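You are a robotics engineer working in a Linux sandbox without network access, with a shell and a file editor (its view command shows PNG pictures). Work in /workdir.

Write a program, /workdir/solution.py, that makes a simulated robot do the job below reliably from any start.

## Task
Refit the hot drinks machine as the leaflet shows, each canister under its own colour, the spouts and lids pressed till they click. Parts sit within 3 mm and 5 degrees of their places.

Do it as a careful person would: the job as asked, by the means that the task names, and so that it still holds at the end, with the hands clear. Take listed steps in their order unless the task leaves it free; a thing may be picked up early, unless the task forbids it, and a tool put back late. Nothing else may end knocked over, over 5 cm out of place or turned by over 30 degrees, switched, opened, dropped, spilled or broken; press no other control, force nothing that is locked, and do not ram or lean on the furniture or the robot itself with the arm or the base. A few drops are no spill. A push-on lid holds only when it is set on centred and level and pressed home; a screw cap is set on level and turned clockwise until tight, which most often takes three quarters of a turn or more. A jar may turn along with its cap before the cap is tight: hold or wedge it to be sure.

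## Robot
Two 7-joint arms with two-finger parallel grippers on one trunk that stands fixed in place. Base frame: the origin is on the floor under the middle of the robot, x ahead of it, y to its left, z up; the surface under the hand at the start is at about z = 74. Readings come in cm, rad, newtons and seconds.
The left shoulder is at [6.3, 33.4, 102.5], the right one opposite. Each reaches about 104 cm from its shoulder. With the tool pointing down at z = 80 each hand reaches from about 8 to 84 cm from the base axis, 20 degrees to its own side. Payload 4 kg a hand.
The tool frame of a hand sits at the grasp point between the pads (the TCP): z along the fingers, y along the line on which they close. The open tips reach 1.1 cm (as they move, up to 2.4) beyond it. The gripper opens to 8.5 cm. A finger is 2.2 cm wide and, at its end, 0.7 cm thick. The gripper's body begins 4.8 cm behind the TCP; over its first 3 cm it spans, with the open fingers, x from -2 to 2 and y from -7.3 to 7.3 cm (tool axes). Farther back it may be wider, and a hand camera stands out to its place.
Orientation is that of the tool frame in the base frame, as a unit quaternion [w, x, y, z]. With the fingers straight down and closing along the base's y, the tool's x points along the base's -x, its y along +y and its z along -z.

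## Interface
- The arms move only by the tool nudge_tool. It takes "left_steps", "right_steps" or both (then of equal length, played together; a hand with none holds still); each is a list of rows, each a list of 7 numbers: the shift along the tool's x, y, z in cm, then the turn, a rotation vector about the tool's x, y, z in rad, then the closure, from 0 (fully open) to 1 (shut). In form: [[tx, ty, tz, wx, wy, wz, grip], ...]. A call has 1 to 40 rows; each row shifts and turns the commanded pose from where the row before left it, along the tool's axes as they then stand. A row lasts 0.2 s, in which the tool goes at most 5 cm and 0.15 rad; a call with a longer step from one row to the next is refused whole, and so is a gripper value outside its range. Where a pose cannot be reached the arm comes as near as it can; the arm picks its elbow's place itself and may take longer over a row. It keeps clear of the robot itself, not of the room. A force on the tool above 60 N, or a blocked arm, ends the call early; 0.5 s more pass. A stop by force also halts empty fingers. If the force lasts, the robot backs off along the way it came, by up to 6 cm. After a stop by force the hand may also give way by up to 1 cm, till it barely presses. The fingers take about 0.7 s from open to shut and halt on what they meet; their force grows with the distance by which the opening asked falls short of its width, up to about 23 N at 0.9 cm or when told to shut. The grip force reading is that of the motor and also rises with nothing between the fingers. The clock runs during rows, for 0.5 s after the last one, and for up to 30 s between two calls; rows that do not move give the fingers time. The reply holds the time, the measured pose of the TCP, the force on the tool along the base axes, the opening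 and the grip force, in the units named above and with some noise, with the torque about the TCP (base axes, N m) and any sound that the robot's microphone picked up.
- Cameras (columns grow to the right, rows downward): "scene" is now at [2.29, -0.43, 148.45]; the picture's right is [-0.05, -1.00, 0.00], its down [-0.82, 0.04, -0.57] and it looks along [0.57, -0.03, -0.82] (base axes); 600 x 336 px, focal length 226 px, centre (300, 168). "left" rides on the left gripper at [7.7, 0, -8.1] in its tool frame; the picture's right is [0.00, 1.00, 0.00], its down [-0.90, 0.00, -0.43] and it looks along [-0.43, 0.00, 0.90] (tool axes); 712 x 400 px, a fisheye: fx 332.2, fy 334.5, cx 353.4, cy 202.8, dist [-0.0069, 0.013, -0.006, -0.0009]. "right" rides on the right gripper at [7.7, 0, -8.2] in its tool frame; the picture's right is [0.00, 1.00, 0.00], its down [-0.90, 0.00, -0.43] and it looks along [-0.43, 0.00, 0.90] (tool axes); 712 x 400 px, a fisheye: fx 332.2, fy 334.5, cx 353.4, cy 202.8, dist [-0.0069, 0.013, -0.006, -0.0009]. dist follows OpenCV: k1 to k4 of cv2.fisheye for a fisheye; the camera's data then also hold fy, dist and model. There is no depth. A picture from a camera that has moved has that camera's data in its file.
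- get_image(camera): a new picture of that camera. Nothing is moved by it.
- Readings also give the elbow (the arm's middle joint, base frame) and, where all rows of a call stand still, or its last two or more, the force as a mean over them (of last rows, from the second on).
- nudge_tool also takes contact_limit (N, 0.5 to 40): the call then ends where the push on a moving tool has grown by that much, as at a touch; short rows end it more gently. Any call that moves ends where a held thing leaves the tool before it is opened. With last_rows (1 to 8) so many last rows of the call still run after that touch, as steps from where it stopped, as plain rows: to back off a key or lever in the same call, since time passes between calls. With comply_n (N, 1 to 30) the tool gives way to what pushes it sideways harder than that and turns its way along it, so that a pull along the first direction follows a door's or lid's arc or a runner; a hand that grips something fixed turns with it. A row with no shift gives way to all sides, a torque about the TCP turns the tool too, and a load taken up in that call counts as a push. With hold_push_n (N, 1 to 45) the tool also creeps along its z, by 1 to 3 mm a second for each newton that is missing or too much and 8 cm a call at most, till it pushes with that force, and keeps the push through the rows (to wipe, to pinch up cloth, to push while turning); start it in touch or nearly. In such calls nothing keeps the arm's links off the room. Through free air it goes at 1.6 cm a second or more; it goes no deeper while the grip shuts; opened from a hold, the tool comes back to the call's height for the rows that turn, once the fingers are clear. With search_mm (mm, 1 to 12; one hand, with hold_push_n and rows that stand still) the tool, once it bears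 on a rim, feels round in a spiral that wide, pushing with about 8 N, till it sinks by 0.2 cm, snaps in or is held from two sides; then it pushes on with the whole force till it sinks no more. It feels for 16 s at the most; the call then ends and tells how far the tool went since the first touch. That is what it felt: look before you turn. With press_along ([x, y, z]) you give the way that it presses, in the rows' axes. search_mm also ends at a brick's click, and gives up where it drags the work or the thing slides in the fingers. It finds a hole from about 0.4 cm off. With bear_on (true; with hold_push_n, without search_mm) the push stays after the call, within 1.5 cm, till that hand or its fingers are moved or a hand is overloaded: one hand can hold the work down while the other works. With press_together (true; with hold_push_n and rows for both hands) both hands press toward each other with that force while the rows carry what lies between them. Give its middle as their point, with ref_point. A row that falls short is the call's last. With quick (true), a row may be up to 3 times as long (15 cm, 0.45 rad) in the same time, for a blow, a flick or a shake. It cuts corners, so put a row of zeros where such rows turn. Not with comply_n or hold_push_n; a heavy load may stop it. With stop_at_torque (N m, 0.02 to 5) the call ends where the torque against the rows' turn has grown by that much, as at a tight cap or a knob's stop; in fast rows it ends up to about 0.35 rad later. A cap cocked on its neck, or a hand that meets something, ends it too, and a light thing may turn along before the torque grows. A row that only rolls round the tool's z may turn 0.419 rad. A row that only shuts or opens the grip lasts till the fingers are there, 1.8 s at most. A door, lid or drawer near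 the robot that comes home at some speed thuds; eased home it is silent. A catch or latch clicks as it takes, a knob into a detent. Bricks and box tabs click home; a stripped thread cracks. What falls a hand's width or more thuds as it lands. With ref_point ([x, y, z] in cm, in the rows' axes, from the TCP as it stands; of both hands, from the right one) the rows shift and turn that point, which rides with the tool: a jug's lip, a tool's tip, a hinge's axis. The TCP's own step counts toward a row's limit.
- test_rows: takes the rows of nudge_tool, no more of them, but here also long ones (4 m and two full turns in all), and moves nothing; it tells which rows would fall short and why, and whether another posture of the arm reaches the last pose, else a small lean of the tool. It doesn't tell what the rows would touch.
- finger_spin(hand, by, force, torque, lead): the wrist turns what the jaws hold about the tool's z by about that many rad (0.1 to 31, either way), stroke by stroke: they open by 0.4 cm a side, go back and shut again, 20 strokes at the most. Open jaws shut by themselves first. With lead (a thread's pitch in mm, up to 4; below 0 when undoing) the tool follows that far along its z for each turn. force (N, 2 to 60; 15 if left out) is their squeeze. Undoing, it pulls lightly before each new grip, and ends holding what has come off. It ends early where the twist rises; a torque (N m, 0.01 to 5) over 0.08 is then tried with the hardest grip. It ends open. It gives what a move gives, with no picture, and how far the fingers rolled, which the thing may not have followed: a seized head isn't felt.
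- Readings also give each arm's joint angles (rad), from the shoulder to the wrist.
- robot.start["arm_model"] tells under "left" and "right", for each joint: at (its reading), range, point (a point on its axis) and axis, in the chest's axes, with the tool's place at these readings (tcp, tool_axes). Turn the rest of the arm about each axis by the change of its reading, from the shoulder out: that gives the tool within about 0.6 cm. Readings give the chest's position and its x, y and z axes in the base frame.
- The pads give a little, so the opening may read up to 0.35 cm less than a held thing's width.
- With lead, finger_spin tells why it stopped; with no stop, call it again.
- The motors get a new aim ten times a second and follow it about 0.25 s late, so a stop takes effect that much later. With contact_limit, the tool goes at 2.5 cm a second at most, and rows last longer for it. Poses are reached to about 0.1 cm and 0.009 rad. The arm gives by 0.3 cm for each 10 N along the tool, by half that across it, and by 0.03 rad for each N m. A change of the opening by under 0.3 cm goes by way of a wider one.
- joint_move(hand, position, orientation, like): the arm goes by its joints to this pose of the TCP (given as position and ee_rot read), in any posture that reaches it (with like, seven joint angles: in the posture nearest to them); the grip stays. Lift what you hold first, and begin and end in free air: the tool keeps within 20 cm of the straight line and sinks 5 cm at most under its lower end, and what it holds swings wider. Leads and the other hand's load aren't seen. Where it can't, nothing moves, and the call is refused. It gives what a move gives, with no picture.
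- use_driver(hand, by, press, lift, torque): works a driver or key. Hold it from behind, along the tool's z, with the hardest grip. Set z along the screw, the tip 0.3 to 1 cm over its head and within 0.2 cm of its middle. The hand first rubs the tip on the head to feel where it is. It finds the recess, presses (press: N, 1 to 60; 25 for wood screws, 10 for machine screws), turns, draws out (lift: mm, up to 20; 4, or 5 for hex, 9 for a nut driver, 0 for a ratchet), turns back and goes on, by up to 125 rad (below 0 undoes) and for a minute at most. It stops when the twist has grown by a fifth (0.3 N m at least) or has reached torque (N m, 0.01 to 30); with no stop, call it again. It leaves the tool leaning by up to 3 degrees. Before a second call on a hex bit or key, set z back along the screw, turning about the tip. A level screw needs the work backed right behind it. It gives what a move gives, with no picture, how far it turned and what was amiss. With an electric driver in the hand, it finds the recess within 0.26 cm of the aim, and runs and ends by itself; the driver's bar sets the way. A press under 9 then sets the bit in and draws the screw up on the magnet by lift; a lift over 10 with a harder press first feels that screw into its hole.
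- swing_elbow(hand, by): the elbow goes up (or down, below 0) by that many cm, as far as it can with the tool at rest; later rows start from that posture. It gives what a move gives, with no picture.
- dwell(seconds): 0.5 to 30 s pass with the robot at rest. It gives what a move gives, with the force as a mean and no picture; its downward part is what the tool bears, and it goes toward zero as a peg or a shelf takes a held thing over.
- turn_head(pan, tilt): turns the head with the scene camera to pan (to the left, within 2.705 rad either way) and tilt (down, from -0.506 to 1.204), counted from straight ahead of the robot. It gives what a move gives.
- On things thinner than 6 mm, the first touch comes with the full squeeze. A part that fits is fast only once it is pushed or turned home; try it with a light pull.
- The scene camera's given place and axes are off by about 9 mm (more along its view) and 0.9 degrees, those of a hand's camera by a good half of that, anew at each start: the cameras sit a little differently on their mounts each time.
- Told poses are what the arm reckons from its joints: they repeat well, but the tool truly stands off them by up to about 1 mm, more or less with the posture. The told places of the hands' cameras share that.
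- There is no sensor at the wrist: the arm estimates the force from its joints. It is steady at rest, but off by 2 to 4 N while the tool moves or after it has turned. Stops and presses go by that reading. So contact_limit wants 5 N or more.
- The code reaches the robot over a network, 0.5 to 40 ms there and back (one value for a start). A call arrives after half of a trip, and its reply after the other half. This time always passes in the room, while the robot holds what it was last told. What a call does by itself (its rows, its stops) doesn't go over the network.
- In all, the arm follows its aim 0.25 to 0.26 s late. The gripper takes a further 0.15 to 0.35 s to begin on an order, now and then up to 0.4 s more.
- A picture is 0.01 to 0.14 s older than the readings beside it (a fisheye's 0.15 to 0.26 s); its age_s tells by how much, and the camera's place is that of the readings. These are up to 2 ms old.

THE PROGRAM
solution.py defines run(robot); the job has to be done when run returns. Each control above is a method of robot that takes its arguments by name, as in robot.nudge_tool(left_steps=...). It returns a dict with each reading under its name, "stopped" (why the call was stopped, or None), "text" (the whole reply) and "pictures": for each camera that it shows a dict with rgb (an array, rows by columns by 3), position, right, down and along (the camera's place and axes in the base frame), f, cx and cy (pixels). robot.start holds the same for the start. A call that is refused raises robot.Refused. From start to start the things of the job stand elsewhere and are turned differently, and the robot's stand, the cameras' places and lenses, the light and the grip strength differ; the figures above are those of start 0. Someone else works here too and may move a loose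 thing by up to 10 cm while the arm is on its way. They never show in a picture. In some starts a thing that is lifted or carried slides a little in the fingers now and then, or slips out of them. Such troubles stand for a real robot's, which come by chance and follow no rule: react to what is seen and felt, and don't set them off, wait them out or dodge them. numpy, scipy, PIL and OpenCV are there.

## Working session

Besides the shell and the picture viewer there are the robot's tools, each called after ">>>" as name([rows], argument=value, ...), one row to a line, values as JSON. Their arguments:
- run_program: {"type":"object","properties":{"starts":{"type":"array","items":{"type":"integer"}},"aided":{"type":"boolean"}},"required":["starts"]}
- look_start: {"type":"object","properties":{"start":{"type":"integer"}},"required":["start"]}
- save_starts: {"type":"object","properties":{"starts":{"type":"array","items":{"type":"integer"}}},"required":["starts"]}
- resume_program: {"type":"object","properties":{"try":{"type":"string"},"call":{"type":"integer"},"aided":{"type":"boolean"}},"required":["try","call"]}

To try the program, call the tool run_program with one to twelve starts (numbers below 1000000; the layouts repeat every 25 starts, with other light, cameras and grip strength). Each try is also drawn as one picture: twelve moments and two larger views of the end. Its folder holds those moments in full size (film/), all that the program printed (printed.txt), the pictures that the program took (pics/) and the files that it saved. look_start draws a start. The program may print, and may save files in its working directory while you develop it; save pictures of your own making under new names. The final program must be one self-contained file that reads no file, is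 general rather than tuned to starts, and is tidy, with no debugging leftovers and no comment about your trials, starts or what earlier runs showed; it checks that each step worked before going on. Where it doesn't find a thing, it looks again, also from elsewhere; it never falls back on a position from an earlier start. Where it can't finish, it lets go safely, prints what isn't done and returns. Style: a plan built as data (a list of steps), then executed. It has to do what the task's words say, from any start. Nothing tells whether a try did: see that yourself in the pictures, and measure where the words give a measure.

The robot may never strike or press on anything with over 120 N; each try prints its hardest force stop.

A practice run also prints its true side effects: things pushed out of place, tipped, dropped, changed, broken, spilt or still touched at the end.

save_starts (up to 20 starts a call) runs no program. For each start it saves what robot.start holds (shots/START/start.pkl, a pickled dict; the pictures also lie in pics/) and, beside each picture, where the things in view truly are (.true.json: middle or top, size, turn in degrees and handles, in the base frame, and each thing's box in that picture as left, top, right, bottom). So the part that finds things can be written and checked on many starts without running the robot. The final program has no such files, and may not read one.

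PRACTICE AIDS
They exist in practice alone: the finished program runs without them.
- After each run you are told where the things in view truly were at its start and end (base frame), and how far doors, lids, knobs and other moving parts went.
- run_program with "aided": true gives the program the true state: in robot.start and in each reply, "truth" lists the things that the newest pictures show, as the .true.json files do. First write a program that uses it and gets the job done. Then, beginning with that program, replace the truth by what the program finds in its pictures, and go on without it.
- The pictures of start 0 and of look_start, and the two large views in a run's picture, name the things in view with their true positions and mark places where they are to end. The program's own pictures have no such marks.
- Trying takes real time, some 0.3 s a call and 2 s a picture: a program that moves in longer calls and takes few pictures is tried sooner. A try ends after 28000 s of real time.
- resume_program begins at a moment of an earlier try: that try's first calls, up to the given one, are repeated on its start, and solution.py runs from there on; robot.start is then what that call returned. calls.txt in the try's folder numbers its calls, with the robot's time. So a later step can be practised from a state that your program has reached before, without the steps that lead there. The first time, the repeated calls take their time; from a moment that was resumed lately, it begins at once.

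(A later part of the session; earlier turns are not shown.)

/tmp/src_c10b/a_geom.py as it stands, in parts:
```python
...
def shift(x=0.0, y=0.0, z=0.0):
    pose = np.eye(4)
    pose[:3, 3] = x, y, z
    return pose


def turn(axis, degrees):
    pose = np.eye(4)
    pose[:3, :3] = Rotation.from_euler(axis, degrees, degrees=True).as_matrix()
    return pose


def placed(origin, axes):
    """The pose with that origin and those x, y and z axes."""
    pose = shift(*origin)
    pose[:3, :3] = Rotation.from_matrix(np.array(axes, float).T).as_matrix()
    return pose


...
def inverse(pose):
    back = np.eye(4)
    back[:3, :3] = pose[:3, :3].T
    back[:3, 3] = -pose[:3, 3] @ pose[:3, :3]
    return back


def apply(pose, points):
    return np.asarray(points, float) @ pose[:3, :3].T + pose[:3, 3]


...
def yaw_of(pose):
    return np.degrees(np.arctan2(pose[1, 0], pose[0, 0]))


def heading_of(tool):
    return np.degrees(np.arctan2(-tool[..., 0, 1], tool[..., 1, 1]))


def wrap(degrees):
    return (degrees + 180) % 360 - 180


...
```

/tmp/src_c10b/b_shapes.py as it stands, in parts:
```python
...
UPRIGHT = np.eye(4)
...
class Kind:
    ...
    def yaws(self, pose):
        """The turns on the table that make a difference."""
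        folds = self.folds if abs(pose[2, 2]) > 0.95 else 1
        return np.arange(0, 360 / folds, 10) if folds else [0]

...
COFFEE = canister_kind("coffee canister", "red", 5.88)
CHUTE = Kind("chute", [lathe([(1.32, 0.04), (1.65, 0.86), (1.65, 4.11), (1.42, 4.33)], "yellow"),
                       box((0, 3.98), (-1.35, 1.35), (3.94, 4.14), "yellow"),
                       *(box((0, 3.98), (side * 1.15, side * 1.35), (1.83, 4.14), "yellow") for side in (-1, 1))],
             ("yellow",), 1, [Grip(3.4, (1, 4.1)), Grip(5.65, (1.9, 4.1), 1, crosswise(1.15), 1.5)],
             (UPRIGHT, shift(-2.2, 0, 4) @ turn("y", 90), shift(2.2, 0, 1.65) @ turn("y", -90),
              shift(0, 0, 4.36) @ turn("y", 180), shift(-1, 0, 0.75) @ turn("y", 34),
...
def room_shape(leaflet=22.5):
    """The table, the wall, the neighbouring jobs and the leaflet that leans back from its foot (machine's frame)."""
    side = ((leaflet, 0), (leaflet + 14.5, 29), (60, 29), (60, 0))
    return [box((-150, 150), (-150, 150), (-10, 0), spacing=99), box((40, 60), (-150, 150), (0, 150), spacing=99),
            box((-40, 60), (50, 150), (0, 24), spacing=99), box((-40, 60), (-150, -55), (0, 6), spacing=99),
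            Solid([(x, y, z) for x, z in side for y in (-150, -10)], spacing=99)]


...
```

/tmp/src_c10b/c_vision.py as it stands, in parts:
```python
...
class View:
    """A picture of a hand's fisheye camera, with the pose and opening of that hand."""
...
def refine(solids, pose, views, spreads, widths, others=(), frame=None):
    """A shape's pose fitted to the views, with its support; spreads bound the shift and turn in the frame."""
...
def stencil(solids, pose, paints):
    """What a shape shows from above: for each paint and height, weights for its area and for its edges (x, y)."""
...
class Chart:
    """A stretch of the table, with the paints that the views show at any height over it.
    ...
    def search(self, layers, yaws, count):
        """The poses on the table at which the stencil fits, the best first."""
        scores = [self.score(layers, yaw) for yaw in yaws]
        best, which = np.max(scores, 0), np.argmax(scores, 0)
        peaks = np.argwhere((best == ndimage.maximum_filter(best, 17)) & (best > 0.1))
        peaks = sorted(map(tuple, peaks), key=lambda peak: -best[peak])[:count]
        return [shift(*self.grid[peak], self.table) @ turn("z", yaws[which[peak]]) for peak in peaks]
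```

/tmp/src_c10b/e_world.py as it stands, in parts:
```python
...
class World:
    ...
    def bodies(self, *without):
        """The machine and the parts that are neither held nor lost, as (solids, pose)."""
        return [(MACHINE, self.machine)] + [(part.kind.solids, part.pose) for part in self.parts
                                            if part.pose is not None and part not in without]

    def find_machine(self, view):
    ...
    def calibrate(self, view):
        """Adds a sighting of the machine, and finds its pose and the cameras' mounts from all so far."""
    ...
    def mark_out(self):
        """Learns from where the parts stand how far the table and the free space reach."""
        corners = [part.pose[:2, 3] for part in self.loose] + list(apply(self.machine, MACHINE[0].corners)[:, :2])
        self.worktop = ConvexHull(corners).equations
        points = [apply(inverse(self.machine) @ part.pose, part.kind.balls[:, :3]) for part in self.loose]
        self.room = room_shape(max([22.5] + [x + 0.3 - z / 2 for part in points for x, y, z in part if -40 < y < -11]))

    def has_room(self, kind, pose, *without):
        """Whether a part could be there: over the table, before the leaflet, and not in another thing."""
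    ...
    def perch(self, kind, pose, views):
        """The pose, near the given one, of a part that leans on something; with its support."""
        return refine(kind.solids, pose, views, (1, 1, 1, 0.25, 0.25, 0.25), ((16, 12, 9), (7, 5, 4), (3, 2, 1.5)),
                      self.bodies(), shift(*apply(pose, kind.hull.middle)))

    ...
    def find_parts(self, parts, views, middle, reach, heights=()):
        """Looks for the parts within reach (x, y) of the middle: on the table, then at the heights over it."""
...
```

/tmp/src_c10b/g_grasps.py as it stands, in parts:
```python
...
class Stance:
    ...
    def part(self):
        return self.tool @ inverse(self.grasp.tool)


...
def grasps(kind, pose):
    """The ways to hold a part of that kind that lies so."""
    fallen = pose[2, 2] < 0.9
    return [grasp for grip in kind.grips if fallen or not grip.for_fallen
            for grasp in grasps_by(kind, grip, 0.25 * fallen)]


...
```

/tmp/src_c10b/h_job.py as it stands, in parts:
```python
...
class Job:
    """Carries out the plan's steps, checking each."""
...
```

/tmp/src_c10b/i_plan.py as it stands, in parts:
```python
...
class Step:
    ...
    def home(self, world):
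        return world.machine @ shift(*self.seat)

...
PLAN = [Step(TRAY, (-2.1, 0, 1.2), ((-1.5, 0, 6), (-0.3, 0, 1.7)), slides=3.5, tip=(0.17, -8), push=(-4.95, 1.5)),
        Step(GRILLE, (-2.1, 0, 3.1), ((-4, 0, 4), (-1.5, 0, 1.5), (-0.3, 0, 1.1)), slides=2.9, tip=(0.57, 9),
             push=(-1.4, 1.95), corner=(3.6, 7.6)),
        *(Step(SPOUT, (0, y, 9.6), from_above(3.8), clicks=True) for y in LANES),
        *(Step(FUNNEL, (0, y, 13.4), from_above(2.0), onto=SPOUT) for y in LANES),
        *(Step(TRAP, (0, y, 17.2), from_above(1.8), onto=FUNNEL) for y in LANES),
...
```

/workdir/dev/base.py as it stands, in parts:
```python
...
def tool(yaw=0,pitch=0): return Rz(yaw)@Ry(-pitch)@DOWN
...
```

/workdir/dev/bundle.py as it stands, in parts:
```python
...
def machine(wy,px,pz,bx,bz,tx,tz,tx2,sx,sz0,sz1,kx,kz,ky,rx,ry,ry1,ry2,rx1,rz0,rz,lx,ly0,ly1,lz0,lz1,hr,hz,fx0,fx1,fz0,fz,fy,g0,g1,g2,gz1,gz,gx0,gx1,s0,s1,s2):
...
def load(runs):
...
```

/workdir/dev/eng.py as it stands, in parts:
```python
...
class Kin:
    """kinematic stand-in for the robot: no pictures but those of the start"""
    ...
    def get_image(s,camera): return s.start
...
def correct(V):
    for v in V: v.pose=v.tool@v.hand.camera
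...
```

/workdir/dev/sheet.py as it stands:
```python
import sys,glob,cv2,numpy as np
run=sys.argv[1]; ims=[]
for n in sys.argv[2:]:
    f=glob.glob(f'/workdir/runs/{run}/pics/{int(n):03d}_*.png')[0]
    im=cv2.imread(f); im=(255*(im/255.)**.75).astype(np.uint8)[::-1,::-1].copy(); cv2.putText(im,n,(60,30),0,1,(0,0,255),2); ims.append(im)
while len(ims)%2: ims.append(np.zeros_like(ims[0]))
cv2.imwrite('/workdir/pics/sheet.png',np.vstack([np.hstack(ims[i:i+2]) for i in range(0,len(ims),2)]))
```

View /workdir/pics/sheet.png

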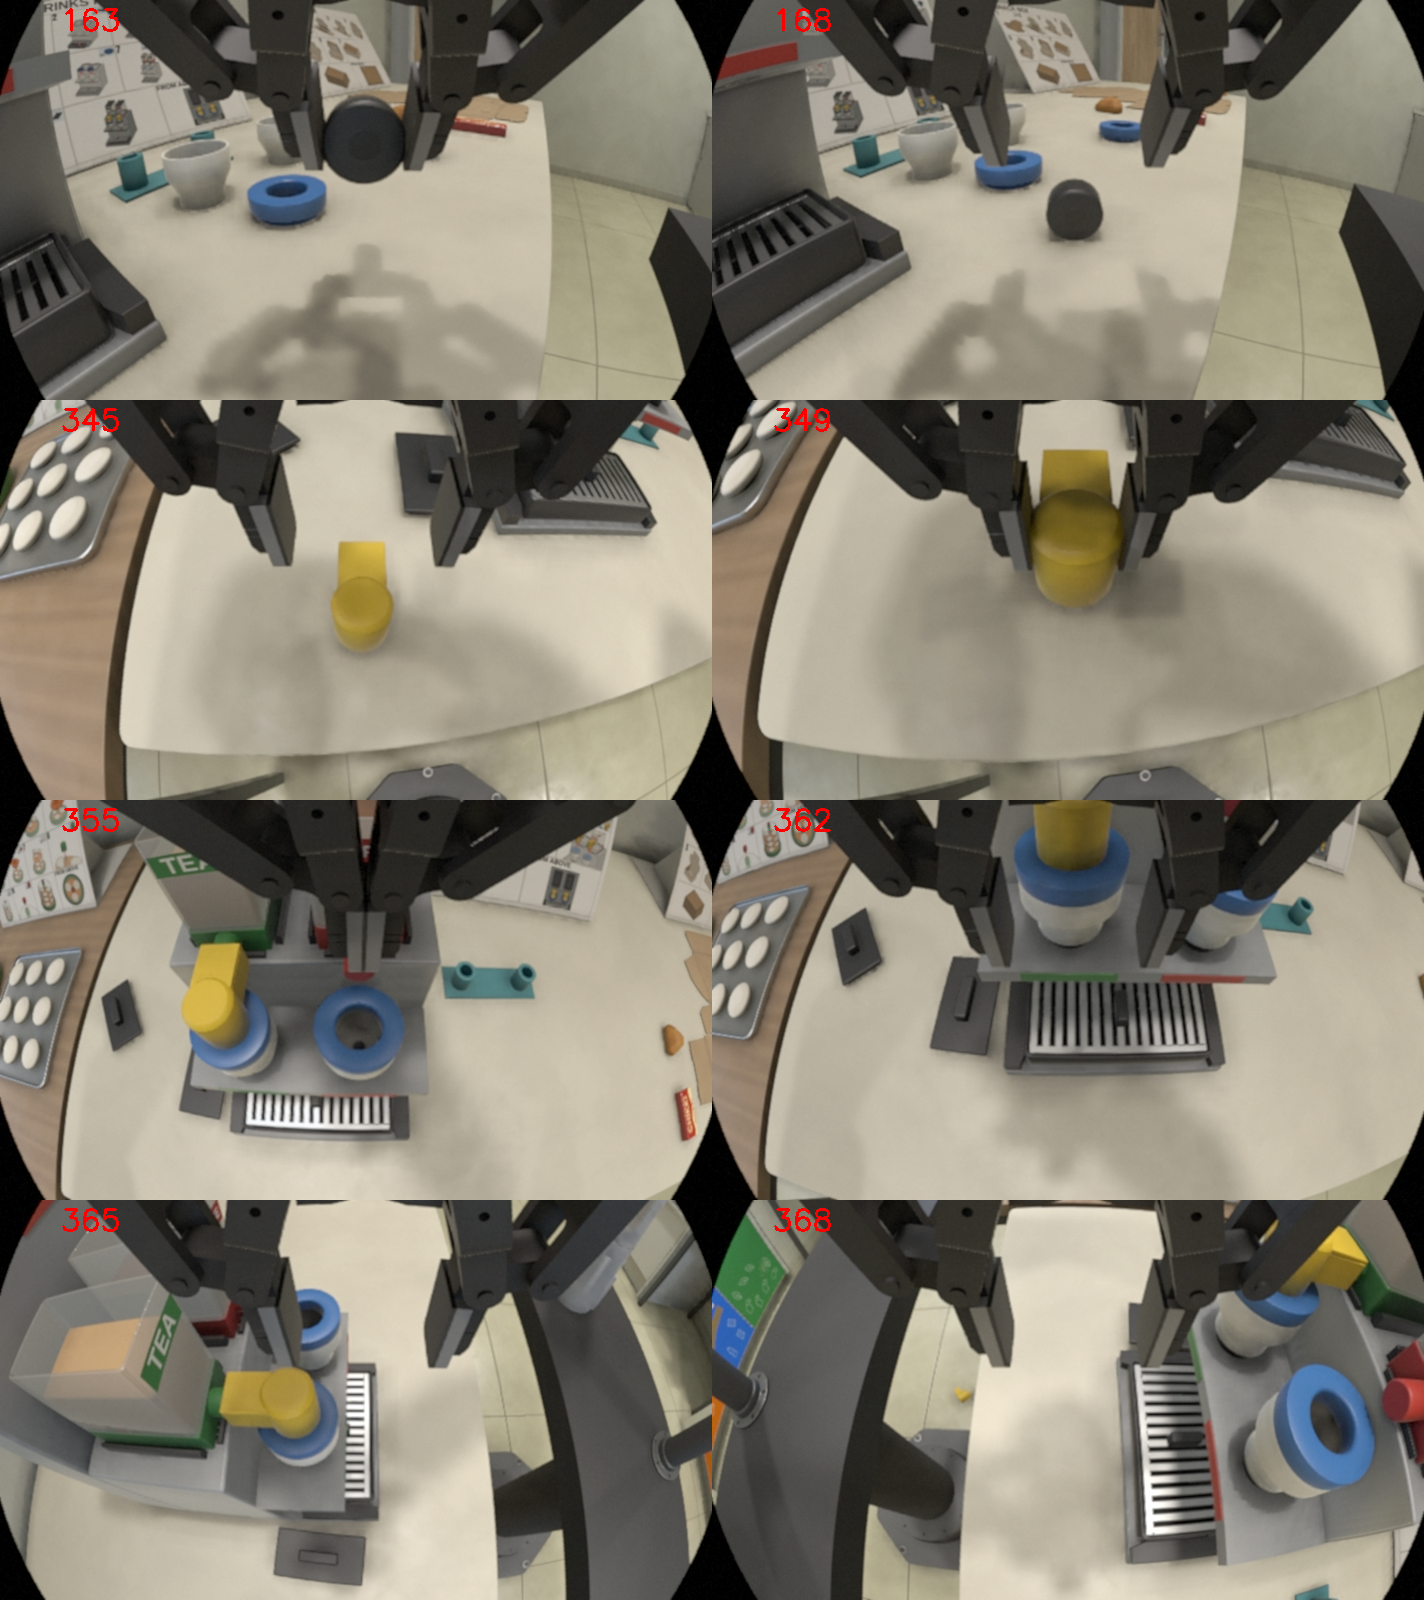

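```bash
cd /workdir; cat > solution.py <<'E'
def run(robot):
    print(robot.start.get("text")); print(robot.start.get("stopped"), robot.start.get("heard"))
    r = robot.get_image(camera="right")
    print(robot.dwell(seconds=1)["text"])
E
python3 dev/sheet.py 023_start218 371 375 380 385 393 397 399 403; grep -c joint_move runs/02[23]*/calls.txt | tr '\n' ' '
```

```text
runs/022_start200/calls.txt:18 runs/022_start201/calls.txt:18 runs/022_start202/calls.txt:16 runs/022_start203/calls.txt:13 runs/022_start204/calls.txt:24 runs/022_start205/calls.txt:25 runs/022_start206/calls.txt:22 runs/022_start207/calls.txt:13 runs/022_start208/calls.txt:25 runs/022_start209/calls.txt:25 runs/022_start210/calls.txt:23 runs/022_start211/calls.txt:23 runs/023_start212/calls.txt:28 runs/023_start213/calls.txt:14 runs/023_start214/calls.txt:18 runs/023_start215/calls.txt:19 runs/023_start216/calls.txt:23 runs/023_start217/calls.txt:18 runs/023_start218/calls.txt:25 runs/023_start219/calls.txt:30 runs/023_start220/calls.txt:20 runs/023_start221/calls.txt:16 runs/023_start222/calls.txt:24 runs/023_start224/calls.txt:26 
```

>>> resume_program(try="023_start212", call=309)

```text
start 212: the program ran to its end; ended at 683 s after 2 calls; force stops 0; side effects: none; picture: runs/024_start212/film.png
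truly, at the start (base frame, cm): mixing funnel middle [56.3, -25.5, 76.2], turned -89.0 degrees; steam trap middle [48.7, -27.8, 74.9], turned -98.0 degrees; tea canister middle [71.5, 13.3, 79.2], turned -83.0 degrees; powder chute middle [39.3, 16.6, 76.2], turned -95.0 degrees; mixing funnel middle [57.1, -37.0, 76.2], turned -18.0 degrees; steam trap middle [45.6, -45.9, 74.9], turned -12.0 degrees; coffee canister middle [79.3, 23.5, 79.2], turned -88.0 degrees; powder chute middle [45.5, 29.0, 76.2], turned 66.0 degrees; drip tray middle [38.1, -29.7, 75.3], turned -91.0 degrees; drip grille middle [36.4, -2.5, 75.0], turned -86.0 degrees; whipper spout middle [61.4, -16.7, 76.3], turned 170.0 degrees; canister lid middle [51.8, 9.3, 75.2], turned 85.0 degrees; whipper spout middle [59.1, -44.7, 76.3], turned 19.0 degrees; canister lid middle [59.5, 25.9, 75.2], turned -56.0 degrees
truly, at the end (base frame, cm): mixing funnel middle [51.8, -0.6, 89.6], turned -75.0 degrees; steam trap middle [51.8, -9.4, 92.1], turned -83.0 degrees; tea canister middle [60.6, -0.6, 98.8], turned -89.0 degrees; powder chute middle [32.9, 9.9, 75.6], turned 103.0 degrees; mixing funnel middle [51.8, -9.4, 89.6], turned 12.0 degrees; steam trap middle [51.7, -0.7, 92.1], turned -25.0 degrees; coffee canister middle [60.6, -9.3, 98.8], turned -90.0 degrees; powder chute middle [52.8, -0.7, 94.5], turned -91.0 degrees; drip tray middle [49.7, -5.0, 76.5], turned 90.0 degrees; drip grille middle [49.8, -5.0, 78.1], turned -90.0 degrees; whipper spout middle [51.8, -9.4, 85.9], turned 59.0 degrees; canister lid middle [51.8, 9.3, 75.2], turned 85.0 degrees; whipper spout middle [51.8, -0.6, 85.9], turned 4.0 degrees; canister lid middle [59.5, 25.9, 75.2], turned -56.0 degrees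; idli middle [51.2, 45.7, 75.5], turned -90.0 degrees; idli middle [59.0, 45.7, 75.5], turned -90.0 degrees
truly, parts that move: snack box left front ear turns from 90 (shut) to 0 (open) degrees: -0 at the start, -0 to -0 on the way, -0 at the end
time_s: 681.7
left_position: [27.42, 65.89, 109.39]
left_ee_rot: [0.002, 0.727, -0.687, 0.002]
left_force: [1.5, 0.1, -5.2]
left_ft_torque: [0.02, 0.29, 0.34]
left_grip_width: 5.44
left_grip_force: 0.1
left_joint angles: [-0.761, 0.194, 0.302, 1.494, -0.061, 1.47, 2.578]
left_elbow: [11.6, 39.11, 143.69]
right_position: [38.29, 16.71, 84.65]
right_ee_rot: [0.0, 0.039, 0.999, -0.003]
right_force: [0.8, -1.6, -3.1]
right_ft_torque: [0.13, 0.13, -0.08]
right_grip_width: 0.0
right_grip_force: 31.8
right_joint angles: [0.972, 0.85, -0.042, 1.206, 0.038, 1.089, 2.046]
right_elbow: [24.19, -7.2, 130.21]
chest position: [0.0, -0.01, 102.5]
chest axes: [[1.0, 0.0, 0.0], [0.0, 1.0, 0.0], [0.0, 0.0, 1.0]]
None None
time_s: 683.3
left_position: [27.42, 65.89, 109.39]
left_ee_rot: [0.002, 0.727, -0.687, 0.002]
left_force: [1.5, -0.2, -5.0]
left_mean force: [1.55, -0.08, -5.06]
left_ft_torque: [0.08, 0.27, 0.33]
left_grip_width: 5.44
left_grip_force: 0.1
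left_joint angles: [-0.761, 0.194, 0.302, 1.494, -0.061, 1.47, 2.578]
left_elbow: [11.6, 39.11, 143.69]
right_position: [38.28, 16.68, 84.61]
right_ee_rot: [0.0, 0.039, 0.999, -0.003]
right_force: [1.3, -2.1, -3.0]
right_mean force: [1.09, -1.92, -3.1]
right_ft_torque: [0.21, 0.24, 0.07]
right_grip_width: 0.0
right_grip_force: 32.2
right_joint angles: [0.972, 0.852, -0.044, 1.206, 0.038, 1.089, 2.046]
right_elbow: [24.32, -7.19, 130.19]
chest position: [0.0, -0.01, 102.5]
chest axes: [[1.0, 0.0, 0.0], [0.0, 1.0, 0.0], [0.0, 0.0, 1.0]]
```

```bash
cd /workdir; cp /tmp/final_v2.py solution.py
```

```text
(no output)
```

View /workdir/pics/sheet.png

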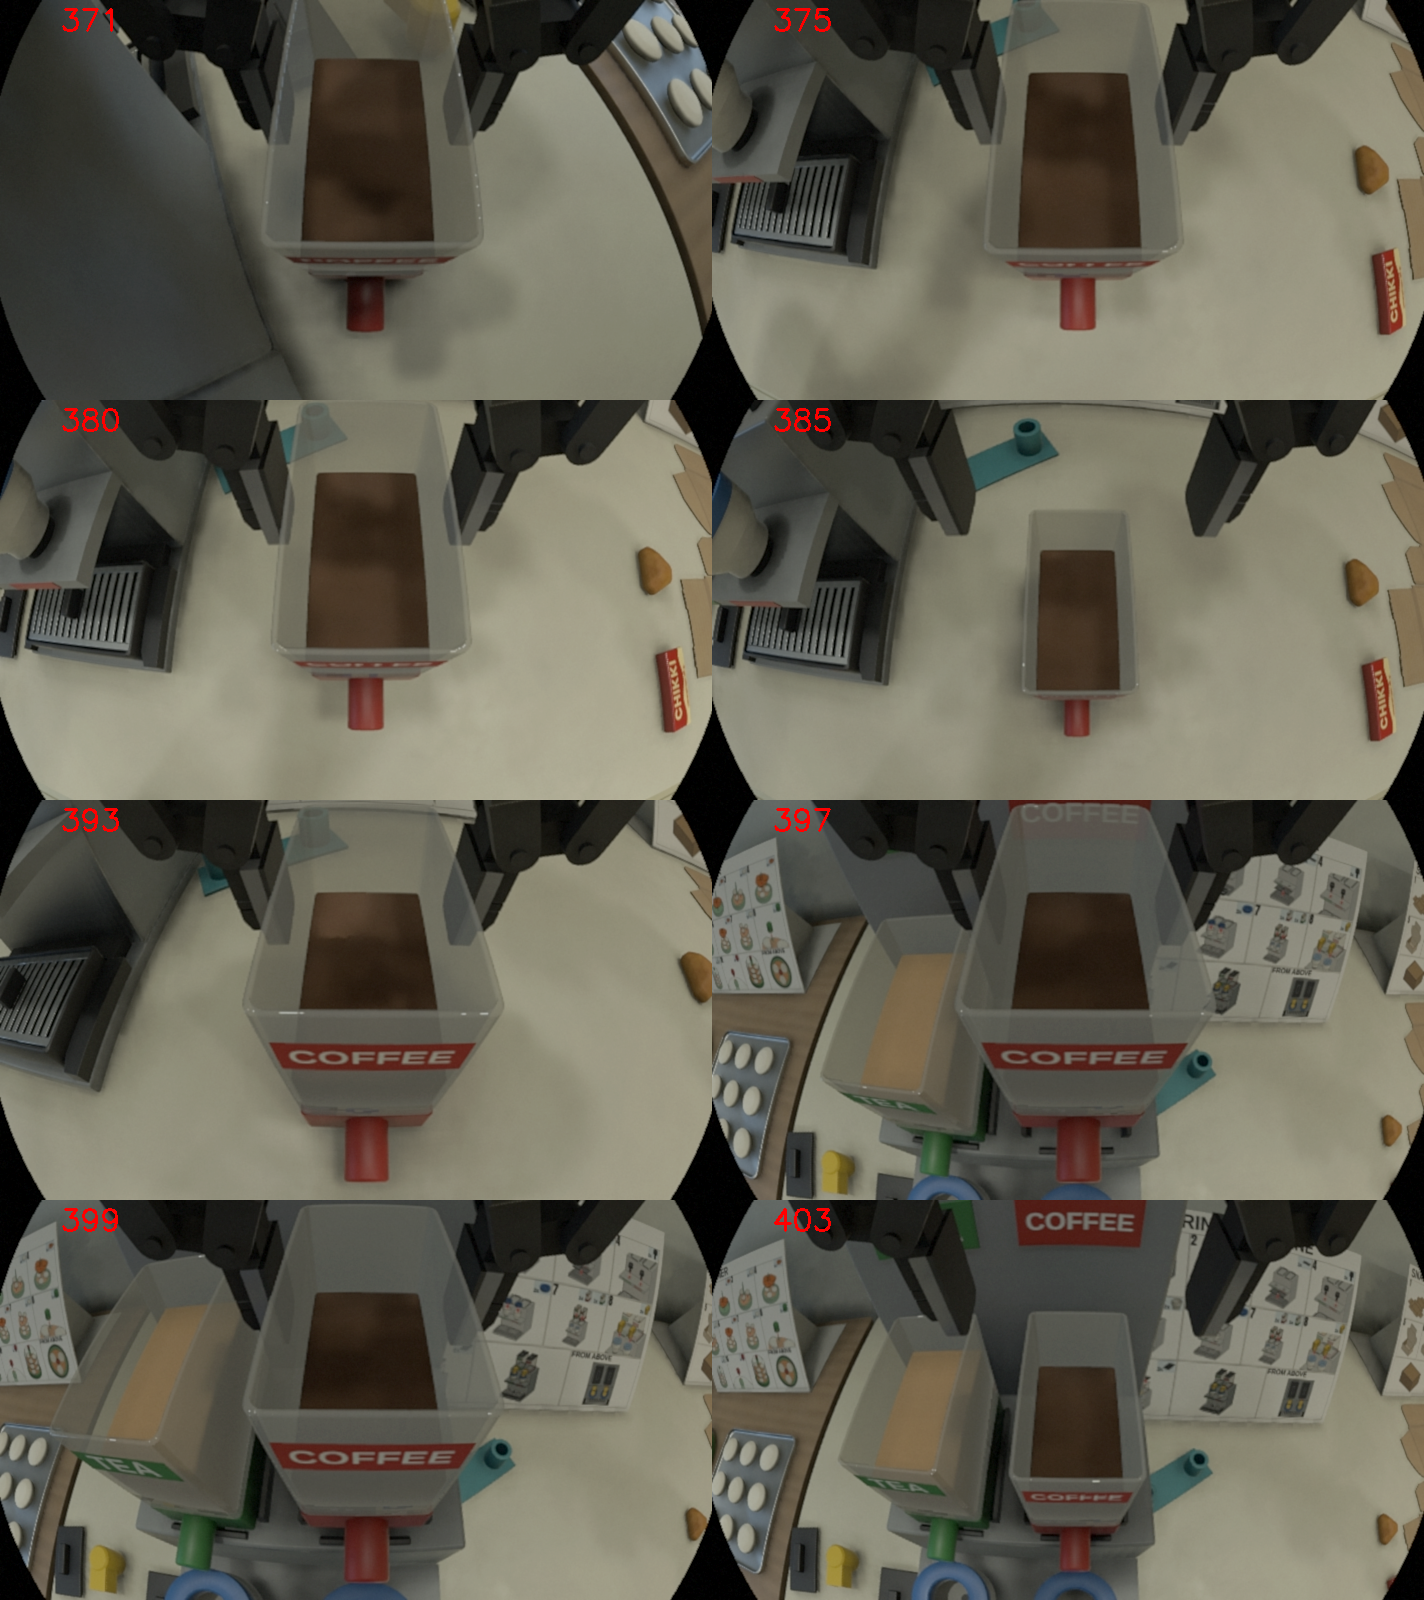

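```bash
cd /workdir; md5sum solution.py /tmp/final_v2.py; python3 dev/sheet.py 023_start218 412 417 419 423 430 437 439 443; grep -c posture runs/021*/notes.txt | tr '\n' ' '; grep -h -B1 posture runs/021*/notes.txt | grep -c held
```

```text
a4b566d5284b48ce5fbbb380901712dd  solution.py
a4b566d5284b48ce5fbbb380901712dd  /tmp/final_v2.py
runs/021_start104/notes.txt:20 runs/021_start105/notes.txt:23 runs/021_start106/notes.txt:22 runs/021_start107/notes.txt:14 runs/021_start108/notes.txt:22 runs/021_start109/notes.txt:18 runs/021_start116/notes.txt:18 runs/021_start117/notes.txt:17 runs/021_start118/notes.txt:30 runs/021_start120/notes.txt:17 runs/021_start123/notes.txt:17 runs/021_start124/notes.txt:18 53
```

View /workdir/pics/sheet.png

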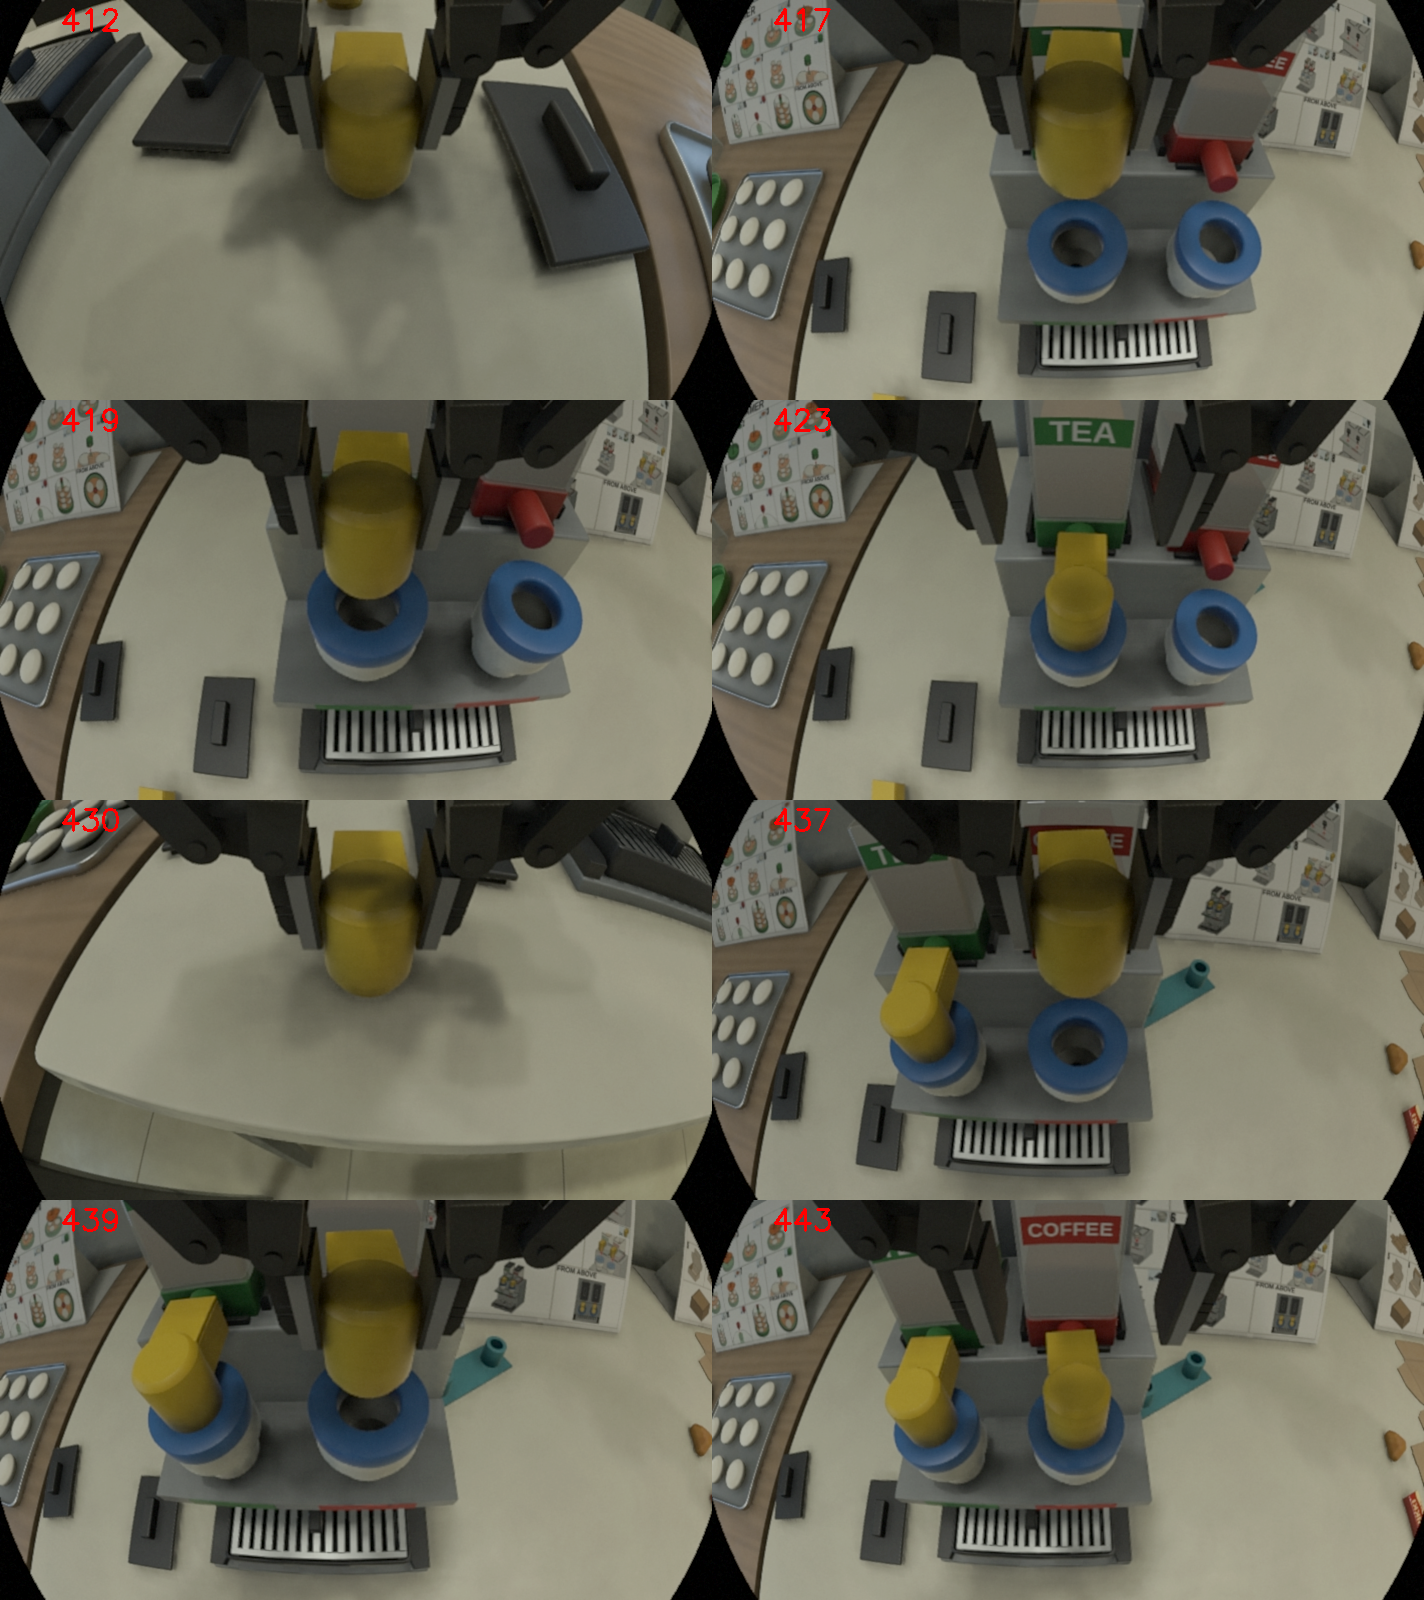

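>>> save_starts(starts=[218,224,210])

```text
shots/218: start.pkl, pics/000_scene.true.json, pics/000_right.true.json, pics/000_left.true.json
shots/224: start.pkl, pics/000_scene.true.json, pics/000_right.true.json, pics/000_left.true.json
shots/210: start.pkl, pics/000_scene.true.json, pics/000_right.true.json, pics/000_left.true.json
```

```bash
cd /workdir; cat > dev/fv.py <<'E'
from eng import *
import io,contextlib,os
from PIL import Image
class FV:
    """views of a run of the final build, rebuilt from its pictures"""
    def __init__(s,run,start):
        s.run=run; s.start=pickle.load(open(f'/workdir/shots/{start}/start.pkl','rb')); s.job=J=Job(Kin(s.start),PLAN); s.W=W=J.world
        s.H={h.name:h for h in W.hands}; s.files={int(os.path.basename(f)[:3]):f for f in sorted(glob.glob(f'/workdir/runs/{run}/pics/*t.png'))}
        cache=f'/tmp/fv_{run}.pkl'
        if os.path.exists(cache):
            W.machine,m,ps,W.worktop,leaf=pickle.load(open(cache,'rb')); W.room=room_shape(leaf)
            for h,x in zip(W.hands,m): h.mount=x
            for p,x in zip(W.parts,ps): p.pose=x
            return
        V=[h.view(s.start) for h in W.hands]; any(W.find_machine(v) for v in V)
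        for v in V: W.calibrate(v)
        for n in sorted(s.files)[1:11]: V.append(s.view(n,8.5)); W.calibrate(V[-1])
        correct(V); W.find_parts(W.parts,V,apply(W.machine,(8,-3,0)),(36,52)); W.mark_out()
        pickle.dump((W.machine,[h.mount for h in W.hands],[p.pose for p in W.parts],W.worktop,W.room[-1].corners[0,0]),open(cache,'wb'))
    def view(s,n,opening):
        f=s.files[n]; h=s.H['left' if 'left' in f else 'right']; d=json.load(open(f[:-3]+'json')); d['rgb']=np.asarray(Image.open(f).convert('RGB'))
        h.pose=placed(d['position'],[d[a] for a in('right','down','along')])@inverse(h.told); h.opening=opening
        v=View(d,h); v.call=n; return v
    def fitted(s,n):
        for step in PLAN[:n]:
            p=next(p for p in s.W.parts if p.kind is step.kind and p.step is None); p.pose=step.home(s.W); p.step=step
E
sleep 1; echo ok
```

```text
ok
```

```bash
cd /workdir; cat > dev/t8.py <<'E'
from fv import *
F=FV('023_start224',224); W=F.W
print(W.machine[:3,3],[(p.kind.name,None if p.pose is None else p.pose[:3,3].round(1)) for p in W.parts])
F.fitted(9); part=next(p for p in W.parts if p.kind is COFFEE); part.pose=None
V=[F.view(n,7.6) for n in (318,321,324)]
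spot=np.array([62,-3,W.table]); xs,ys=np.c_[spot[:2]-22,spot[:2]+22]
ims=[]
for height in (0,1.2,3.4):
    chart=Chart(V,xs,ys,W.table+height,W.bodies(),2)
    for r,rest in enumerate(COFFEE.rests):
        paints = COFFEE.paints if rest is UPRIGHT else (COFFEE.solids[0].paint,)
        for place in chart.search(stencil(COFFEE.solids,rest,paints),COFFEE.yaws(rest),40)[:2]:
            pose,share,count=W.perch(COFFEE,place@rest,V)
            print(height,r,apply(place@rest,(-1.35,0,5.25)).round(1),round(yaw_of(place)),'->',apply(pose,(-1.35,0,5.25)).round(1),pose[2,:3].round(2),'%.2f'%share,count,W.has_room(COFFEE,pose))
E
time dev/py t8.py
```

```text
calibrate left 0.94 485 [-0.012  0.004  0.006 -0.006 -0.006  0.   ]
calibrate right 0.86 310 [ 0.276  0.243 -0.108  0.006 -0.004 -0.007]
calibrate left 0.87 385 [ 0.046  0.047 -0.008 -0.002 -0.001  0.002]
calibrate left 0.89 651 [-0.008 -0.002  0.106 -0.     0.004  0.001]
calibrate left 0.9 482 [-0.048 -0.248 -0.074 -0.004  0.002 -0.002]
calibrate left 0.94 241 [-0.12   0.055  0.082 -0.002  0.004 -0.002]
calibrate left 0.88 436 [ 0.003  0.074  0.08   0.001 -0.001 -0.002]
calibrate right 0.82 373 [-0.113 -0.1    0.19   0.003  0.001 -0.002]
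calibrate right 0.9 639 [-0.065  0.03   0.073  0.001 -0.001 -0.001]
calibrate right 0.89 539 [-0.006 -0.02   0.084  0.001 -0.002  0.001]
calibrate right 0.9 409 [-0.221 -0.208  0.02  -0.002  0.004 -0.   ]
calibrate right 0.89 401 [-0.121 -0.098 -0.17  -0.003 -0.001  0.   ]
found spout holder [69.99 -2.53 73.93] 0 1.0 0.98 4 0
found chute [61.87 46.83 73.93] 7 1.0 0.97 4 0
found chute [39.54 39.3  73.93] -46 1.0 0.95 4 0
found steam trap [52.85  2.6  73.93] 0 1.0 0.93 4 0
found lid [52.78 36.07 73.93] 162 1.0 0.92 4 0
found lid [51.6  47.02 73.93] 161 1.0 0.92 4 0
found drip tray [42.67 -8.56 73.93] 9 1.0 0.91 4 0
found grille [42.93 15.86 73.93] 170 1.0 0.9 4 0
found spout [ 52.23 -14.52  73.93] 0 1.0 0.9 4 0
found steam trap [ 63.01 -15.78  73.93] 0 1.0 0.87 4 0
found tea canister [68.41 36.95 73.93] -2 1.0 0.84 4 0
found coffee canister [81.87 47.27 73.93] 160 1.0 0.82 4 0
found funnel [60.88  6.27 73.93] 0 1.0 0.77 4 0
found funnel [55.37 -6.22 73.93] 0 1.0 0.77 4 0
found spout [80.1  34.09 73.93] 0 1.0 0.71 4 0
[56.856 20.058 73.93 ] [('spout holder', array([70. , -2.5, 73.9])), ('drip tray', array([42.7, -8.6, 73.9])), ('grille', array([42.9, 15.9, 73.9])), ('spout', array([ 52.2, -14.5,  73.9])), ('spout', array([80.1, 34.1, 73.9])), ('funnel', array([60.9,  6.3, 73.9])), ('funnel', array([55.4, -6.2, 73.9])), ('steam trap', array([52.8,  2.6, 73.9])), ('steam trap', array([ 63. , -15.8,  73.9])), ('tea canister', array([68.4, 37. , 73.9])), ('coffee canister', array([81.9, 47.3, 73.9])), ('chute', array([61.9, 46.8, 73.9])), ('chute', array([39.5, 39.3, 73.9])), ('lid', array([52.8, 36.1, 73.9])), ('lid', array([51.6, 47. , 73.9]))]
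0 0 [66.7 -4.9 79.2] -40 -> [67.5 -4.4 78.4] [-0.11  0.27  0.96] 0.26 646 False
0 0 [65.1 -3.3 79.2] 130 -> [67.5 -3.6 78.6] [-0.15 -0.11  0.98] 0.28 601 False
0 1 [68.2 -2.1 76.7] -40 -> [67.7 -0.4 78.5] [-0.   -0.93  0.37] 0.64 619 False
0 1 [63.8 -8.6 76.7] 140 -> [64.3 -7.6 75.5] [-0.02 -0.92 -0.4 ] 0.37 549 False
0 2 [69.  -2.6 76.7] 140 -> [69.6 -2.4 78.5] [-0.    0.93  0.37] 0.77 569 False
0 2 [62.6 -7.7 76.7] -50 -> [63.7 -7.8 75.8] [ 0.    0.97 -0.24] 0.27 524 False
0 3 [ 62.7 -10.   80.3] -140 -> [ 63.2 -10.2  79.8] [-1.    0.08 -0.04] 0.13 464 True
0 3 [68.5 -4.2 80.3] 50 -> [68.7 -2.7 80.7] [-0.92  0.05  0.38] 0.46 539 False
1.2 0 [66.5 -5.4 80.4] 140 -> [67.4 -4.6 79.7] [ 0.02 -0.33  0.94] 0.36 427 False
1.2 0 [73.7 -6.  80.4] 20 -> [73.4 -6.2 80.6] [-0.02 -0.1   0.99] 0.21 550 False
1.2 1 [68.1 -2.2 77.9] -50 -> [68.7 -1.6 78. ] [-0.16 -0.96  0.24] 0.39 649 False
1.2 1 [63.3 -8.6 77.9] 140 -> [63.7 -8.1 76.2] [-0.04 -0.99 -0.15] 0.26 488 False
1.2 2 [68.5 -2.6 77.9] 140 -> [69.6 -2.4 78.5] [-0.    0.93  0.37] 0.77 568 False
1.2 2 [62.1 -7.5 77.9] -50 -> [63.1 -7.8 76.6] [ 0.2   0.97 -0.16] 0.20 535 False
1.2 3 [ 62.  -10.   81.5] -140 -> [ 63.  -10.2  80.9] [-0.97  0.22 -0.1 ] 0.12 394 True
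1.2 3 [68.2 -4.8 81.5] 40 -> [68.3 -2.7 81.4] [-0.92  0.07  0.38] 0.43 555 False
3.4 0 [65.3 -5.1 82.6] 140 -> [65.4 -4.8 83.1] [0.16 0.04 0.99] 0.16 536 True
3.4 0 [63.6 -2.8 82.6] 130 -> [64.3 -3.  83.4] [-0.07 -0.19  0.98] 0.20 600 True
3.4 1 [66.9 -2.2 80.1] -50 -> [67.3 -1.7 81.4] [-0.04 -0.93  0.36] 0.35 597 True
3.4 1 [63.  -9.6 80.1] 140 -> [63.  -9.3 79.4] [-0.2  -0.97 -0.11] 0.21 452 True
3.4 2 [67.3 -2.6 80.1] 140 -> [69.5 -2.3 78.5] [-0.01  0.93  0.37] 0.77 558 False
3.4 2 [60.9 -7.5 80.1] -50 -> [60.8 -6.9 80.2] [-0.09  0.96 -0.27] 0.19 543 True
3.4 3 [ 60.7 -10.   83.7] -140 -> [61.9 -9.4 84.2] [-0.95  0.07 -0.29] 0.20 435 True
3.4 3 [67.  -4.8 83.7] 40 -> [67.  -3.9 83.1] [-0.95  0.27  0.15] 0.21 551 True
real	0m48.784s
user	0m48.081s
sys	0m2.345s
```

```bash
cd /workdir; cat > dev/t9.py <<'E'
from fv import *
F=FV('023_start218',218); W=F.W; J=F.job
F.fitted(10)
for k,(a,b,c,d) in enumerate(((412,417,419,423),(430,437,439,443))):
    step=PLAN[10+k]; part=next(p for p in W.parts if p.kind is CHUTE and p.step is None); part.pose=None
    v=F.view(a,3.35); h=v.hand
    best=None
    for g in grasps(CHUTE,np.eye(4)):
        P=v.tool@inverse(g.tool)
        if P[2,2]>.995 and abs(P[2,3]-W.table)<.25 and g.width<4:
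            r=refine(CHUTE.solids,P,[v],(.1,.2,0,0,0,.04),((10,6),(4,3,2,1.5)),[],shift(*apply(P,g.point))@turn('z',heading_of(v.tool)))
            if best is None or r[1]>best[0][1]: best=r,g,P
    (pose,share,cnt),g,P=best; G=inverse(pose)@v.tool
    print('held yaw %.1f share %.2f %d'%(wrap(yaw_of(pose)-heading_of(v.tool)),share,cnt))
    for spin in (0.015,0.04,0.08):
        Gk=G; out=[]
        for n in (b,c):
            v=F.view(n,3.35); E=v.tool@inverse(Gk); frame=shift(*apply(E,g.point)); frame[:3,:3]=v.tool[:3,:3]
            p,s,cn=refine(CHUTE.solids,E,[v],(0.04,0.06,0.04,0.01,0.015,spin),((5,3,2,1.5),),W.bodies(),frame); Gk=inverse(p)@v.tool
            out.append('in hand %.1f in machine %.1f (%.2f %d)'%(wrap(yaw_of(p)-heading_of(v.tool)),yaw_of(inverse(W.machine)@p),s,cn))
        print(spin,out)
    v=F.view(d,5.4); home=step.home(W)
    for spin in (0.04,0.08,0.15):
        p,s,cn=refine(CHUTE.solids,home,[v],(.3,.3,.03,0,0,spin),((12,8,5),(3,2,1.5)),W.bodies())
        print('inspect',spin,(inverse(home)@p)[:3,3].round(2),'%.1f'%yaw_of(inverse(home)@p),'%.2f'%s,cn)
    part.pose=home; part.step=step
E
time dev/py t9.py
```

```text
calibrate left 0.8 402 [ 0.055 -0.006 -0.014 -0.     0.001  0.001]
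calibrate right 0.85 322 [-0.172  0.461  0.162 -0.004 -0.002  0.008]
calibrate left 0.87 393 [ 0.073 -0.021  0.018 -0.001 -0.002  0.   ]
calibrate left 0.9 644 [-0.017  0.032 -0.059  0.002 -0.     0.   ]
calibrate left 0.91 484 [ 0.217 -0.093 -0.036 -0.001  0.    -0.002]
calibrate left 0.91 233 [-0.004  0.058  0.049  0.     0.003 -0.   ]
calibrate left 0.89 438 [-0.081 -0.022 -0.025  0.001  0.001 -0.002]
calibrate right 0.83 379 [ 0.079  0.005  0.058  0.003 -0.003 -0.   ]
calibrate right 0.9 645 [-0.101 -0.01   0.14  -0.003  0.002 -0.001]
calibrate right 0.87 524 [-0.17   0.047  0.048  0.001  0.003  0.   ]
calibrate right 0.86 393 [-0.237  0.175  0.118  0.002  0.003  0.002]
calibrate right 0.89 372 [-0.035  0.295 -0.155 -0.    -0.002  0.   ]
found lid [53.81 37.85 73.93] 2 1.0 0.95 4 0
found drip tray [42.   -5.31 73.93] 6 1.0 0.95 4 0
found steam trap [53.06  6.86 73.93] 0 1.0 0.95 4 0
found chute [42.24 42.79 73.93] 5 1.0 0.95 4 0
found chute [58.43 46.7  73.93] -171 1.0 0.93 4 0
found steam trap [ 55.6  -13.31  73.93] 0 1.0 0.93 4 0
found spout holder [72.53  2.7  73.93] 29 1.0 0.93 4 0
found spout [63.38 -2.46 73.93] 0 1.0 0.92 4 0
found grille [43.63 25.25 73.93] 9 1.0 0.9 4 0
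found coffee canister [67.26 37.82 73.93] 156 1.0 0.87 4 0
found spout [79.29  8.23 78.53] 180 -1.0 0.85 4 0
found funnel [ 70.69 -19.28  73.93] 0 1.0 0.84 4 0
found funnel [62.38  5.63 73.93] 0 1.0 0.79 4 0
found lid [56.61 55.69 73.93] 12 1.0 0.77 4 0
found tea canister [82.98 38.5  73.93] 131 1.0 0.75 4 0
held yaw -0.3 share 0.81 72
0.015 ['in hand -0.8 in machine -0.7 (0.68 72)', 'in hand -1.5 in machine -0.9 (0.72 72)']
0.04 ['in hand -2.0 in machine -1.8 (0.76 72)', 'in hand -2.9 in machine -2.3 (0.76 71)']
0.08 ['in hand -2.4 in machine -2.3 (0.76 72)', 'in hand -3.1 in machine -2.6 (0.76 71)']
inspect 0.04 [-0.21 -0.01  0.  ] -0.9 0.82 67
inspect 0.08 [-0.2 -0.   0. ] -2.7 0.82 67
inspect 0.15 [-0.2  0.   0. ] -3.0 0.81 67
held yaw 0.4 share 0.78 72
0.015 ['in hand 1.0 in machine 0.9 (0.58 72)', 'in hand 1.5 in machine 0.4 (0.61 72)']
0.04 ['in hand 3.4 in machine 3.4 (0.70 72)', 'in hand 4.5 in machine 3.4 (0.73 72)']
0.08 ['in hand 4.5 in machine 4.4 (0.74 72)', 'in hand 5.0 in machine 3.9 (0.75 72)']
inspect 0.04 [-0.22 -0.04  0.  ] 1.9 0.87 67
inspect 0.08 [-0.22 -0.05  0.  ] 2.2 0.87 67
inspect 0.15 [-0.22 -0.05  0.  ] 2.4 0.87 67
real	0m30.651s
user	0m29.055s
sys	0m3.146s
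```

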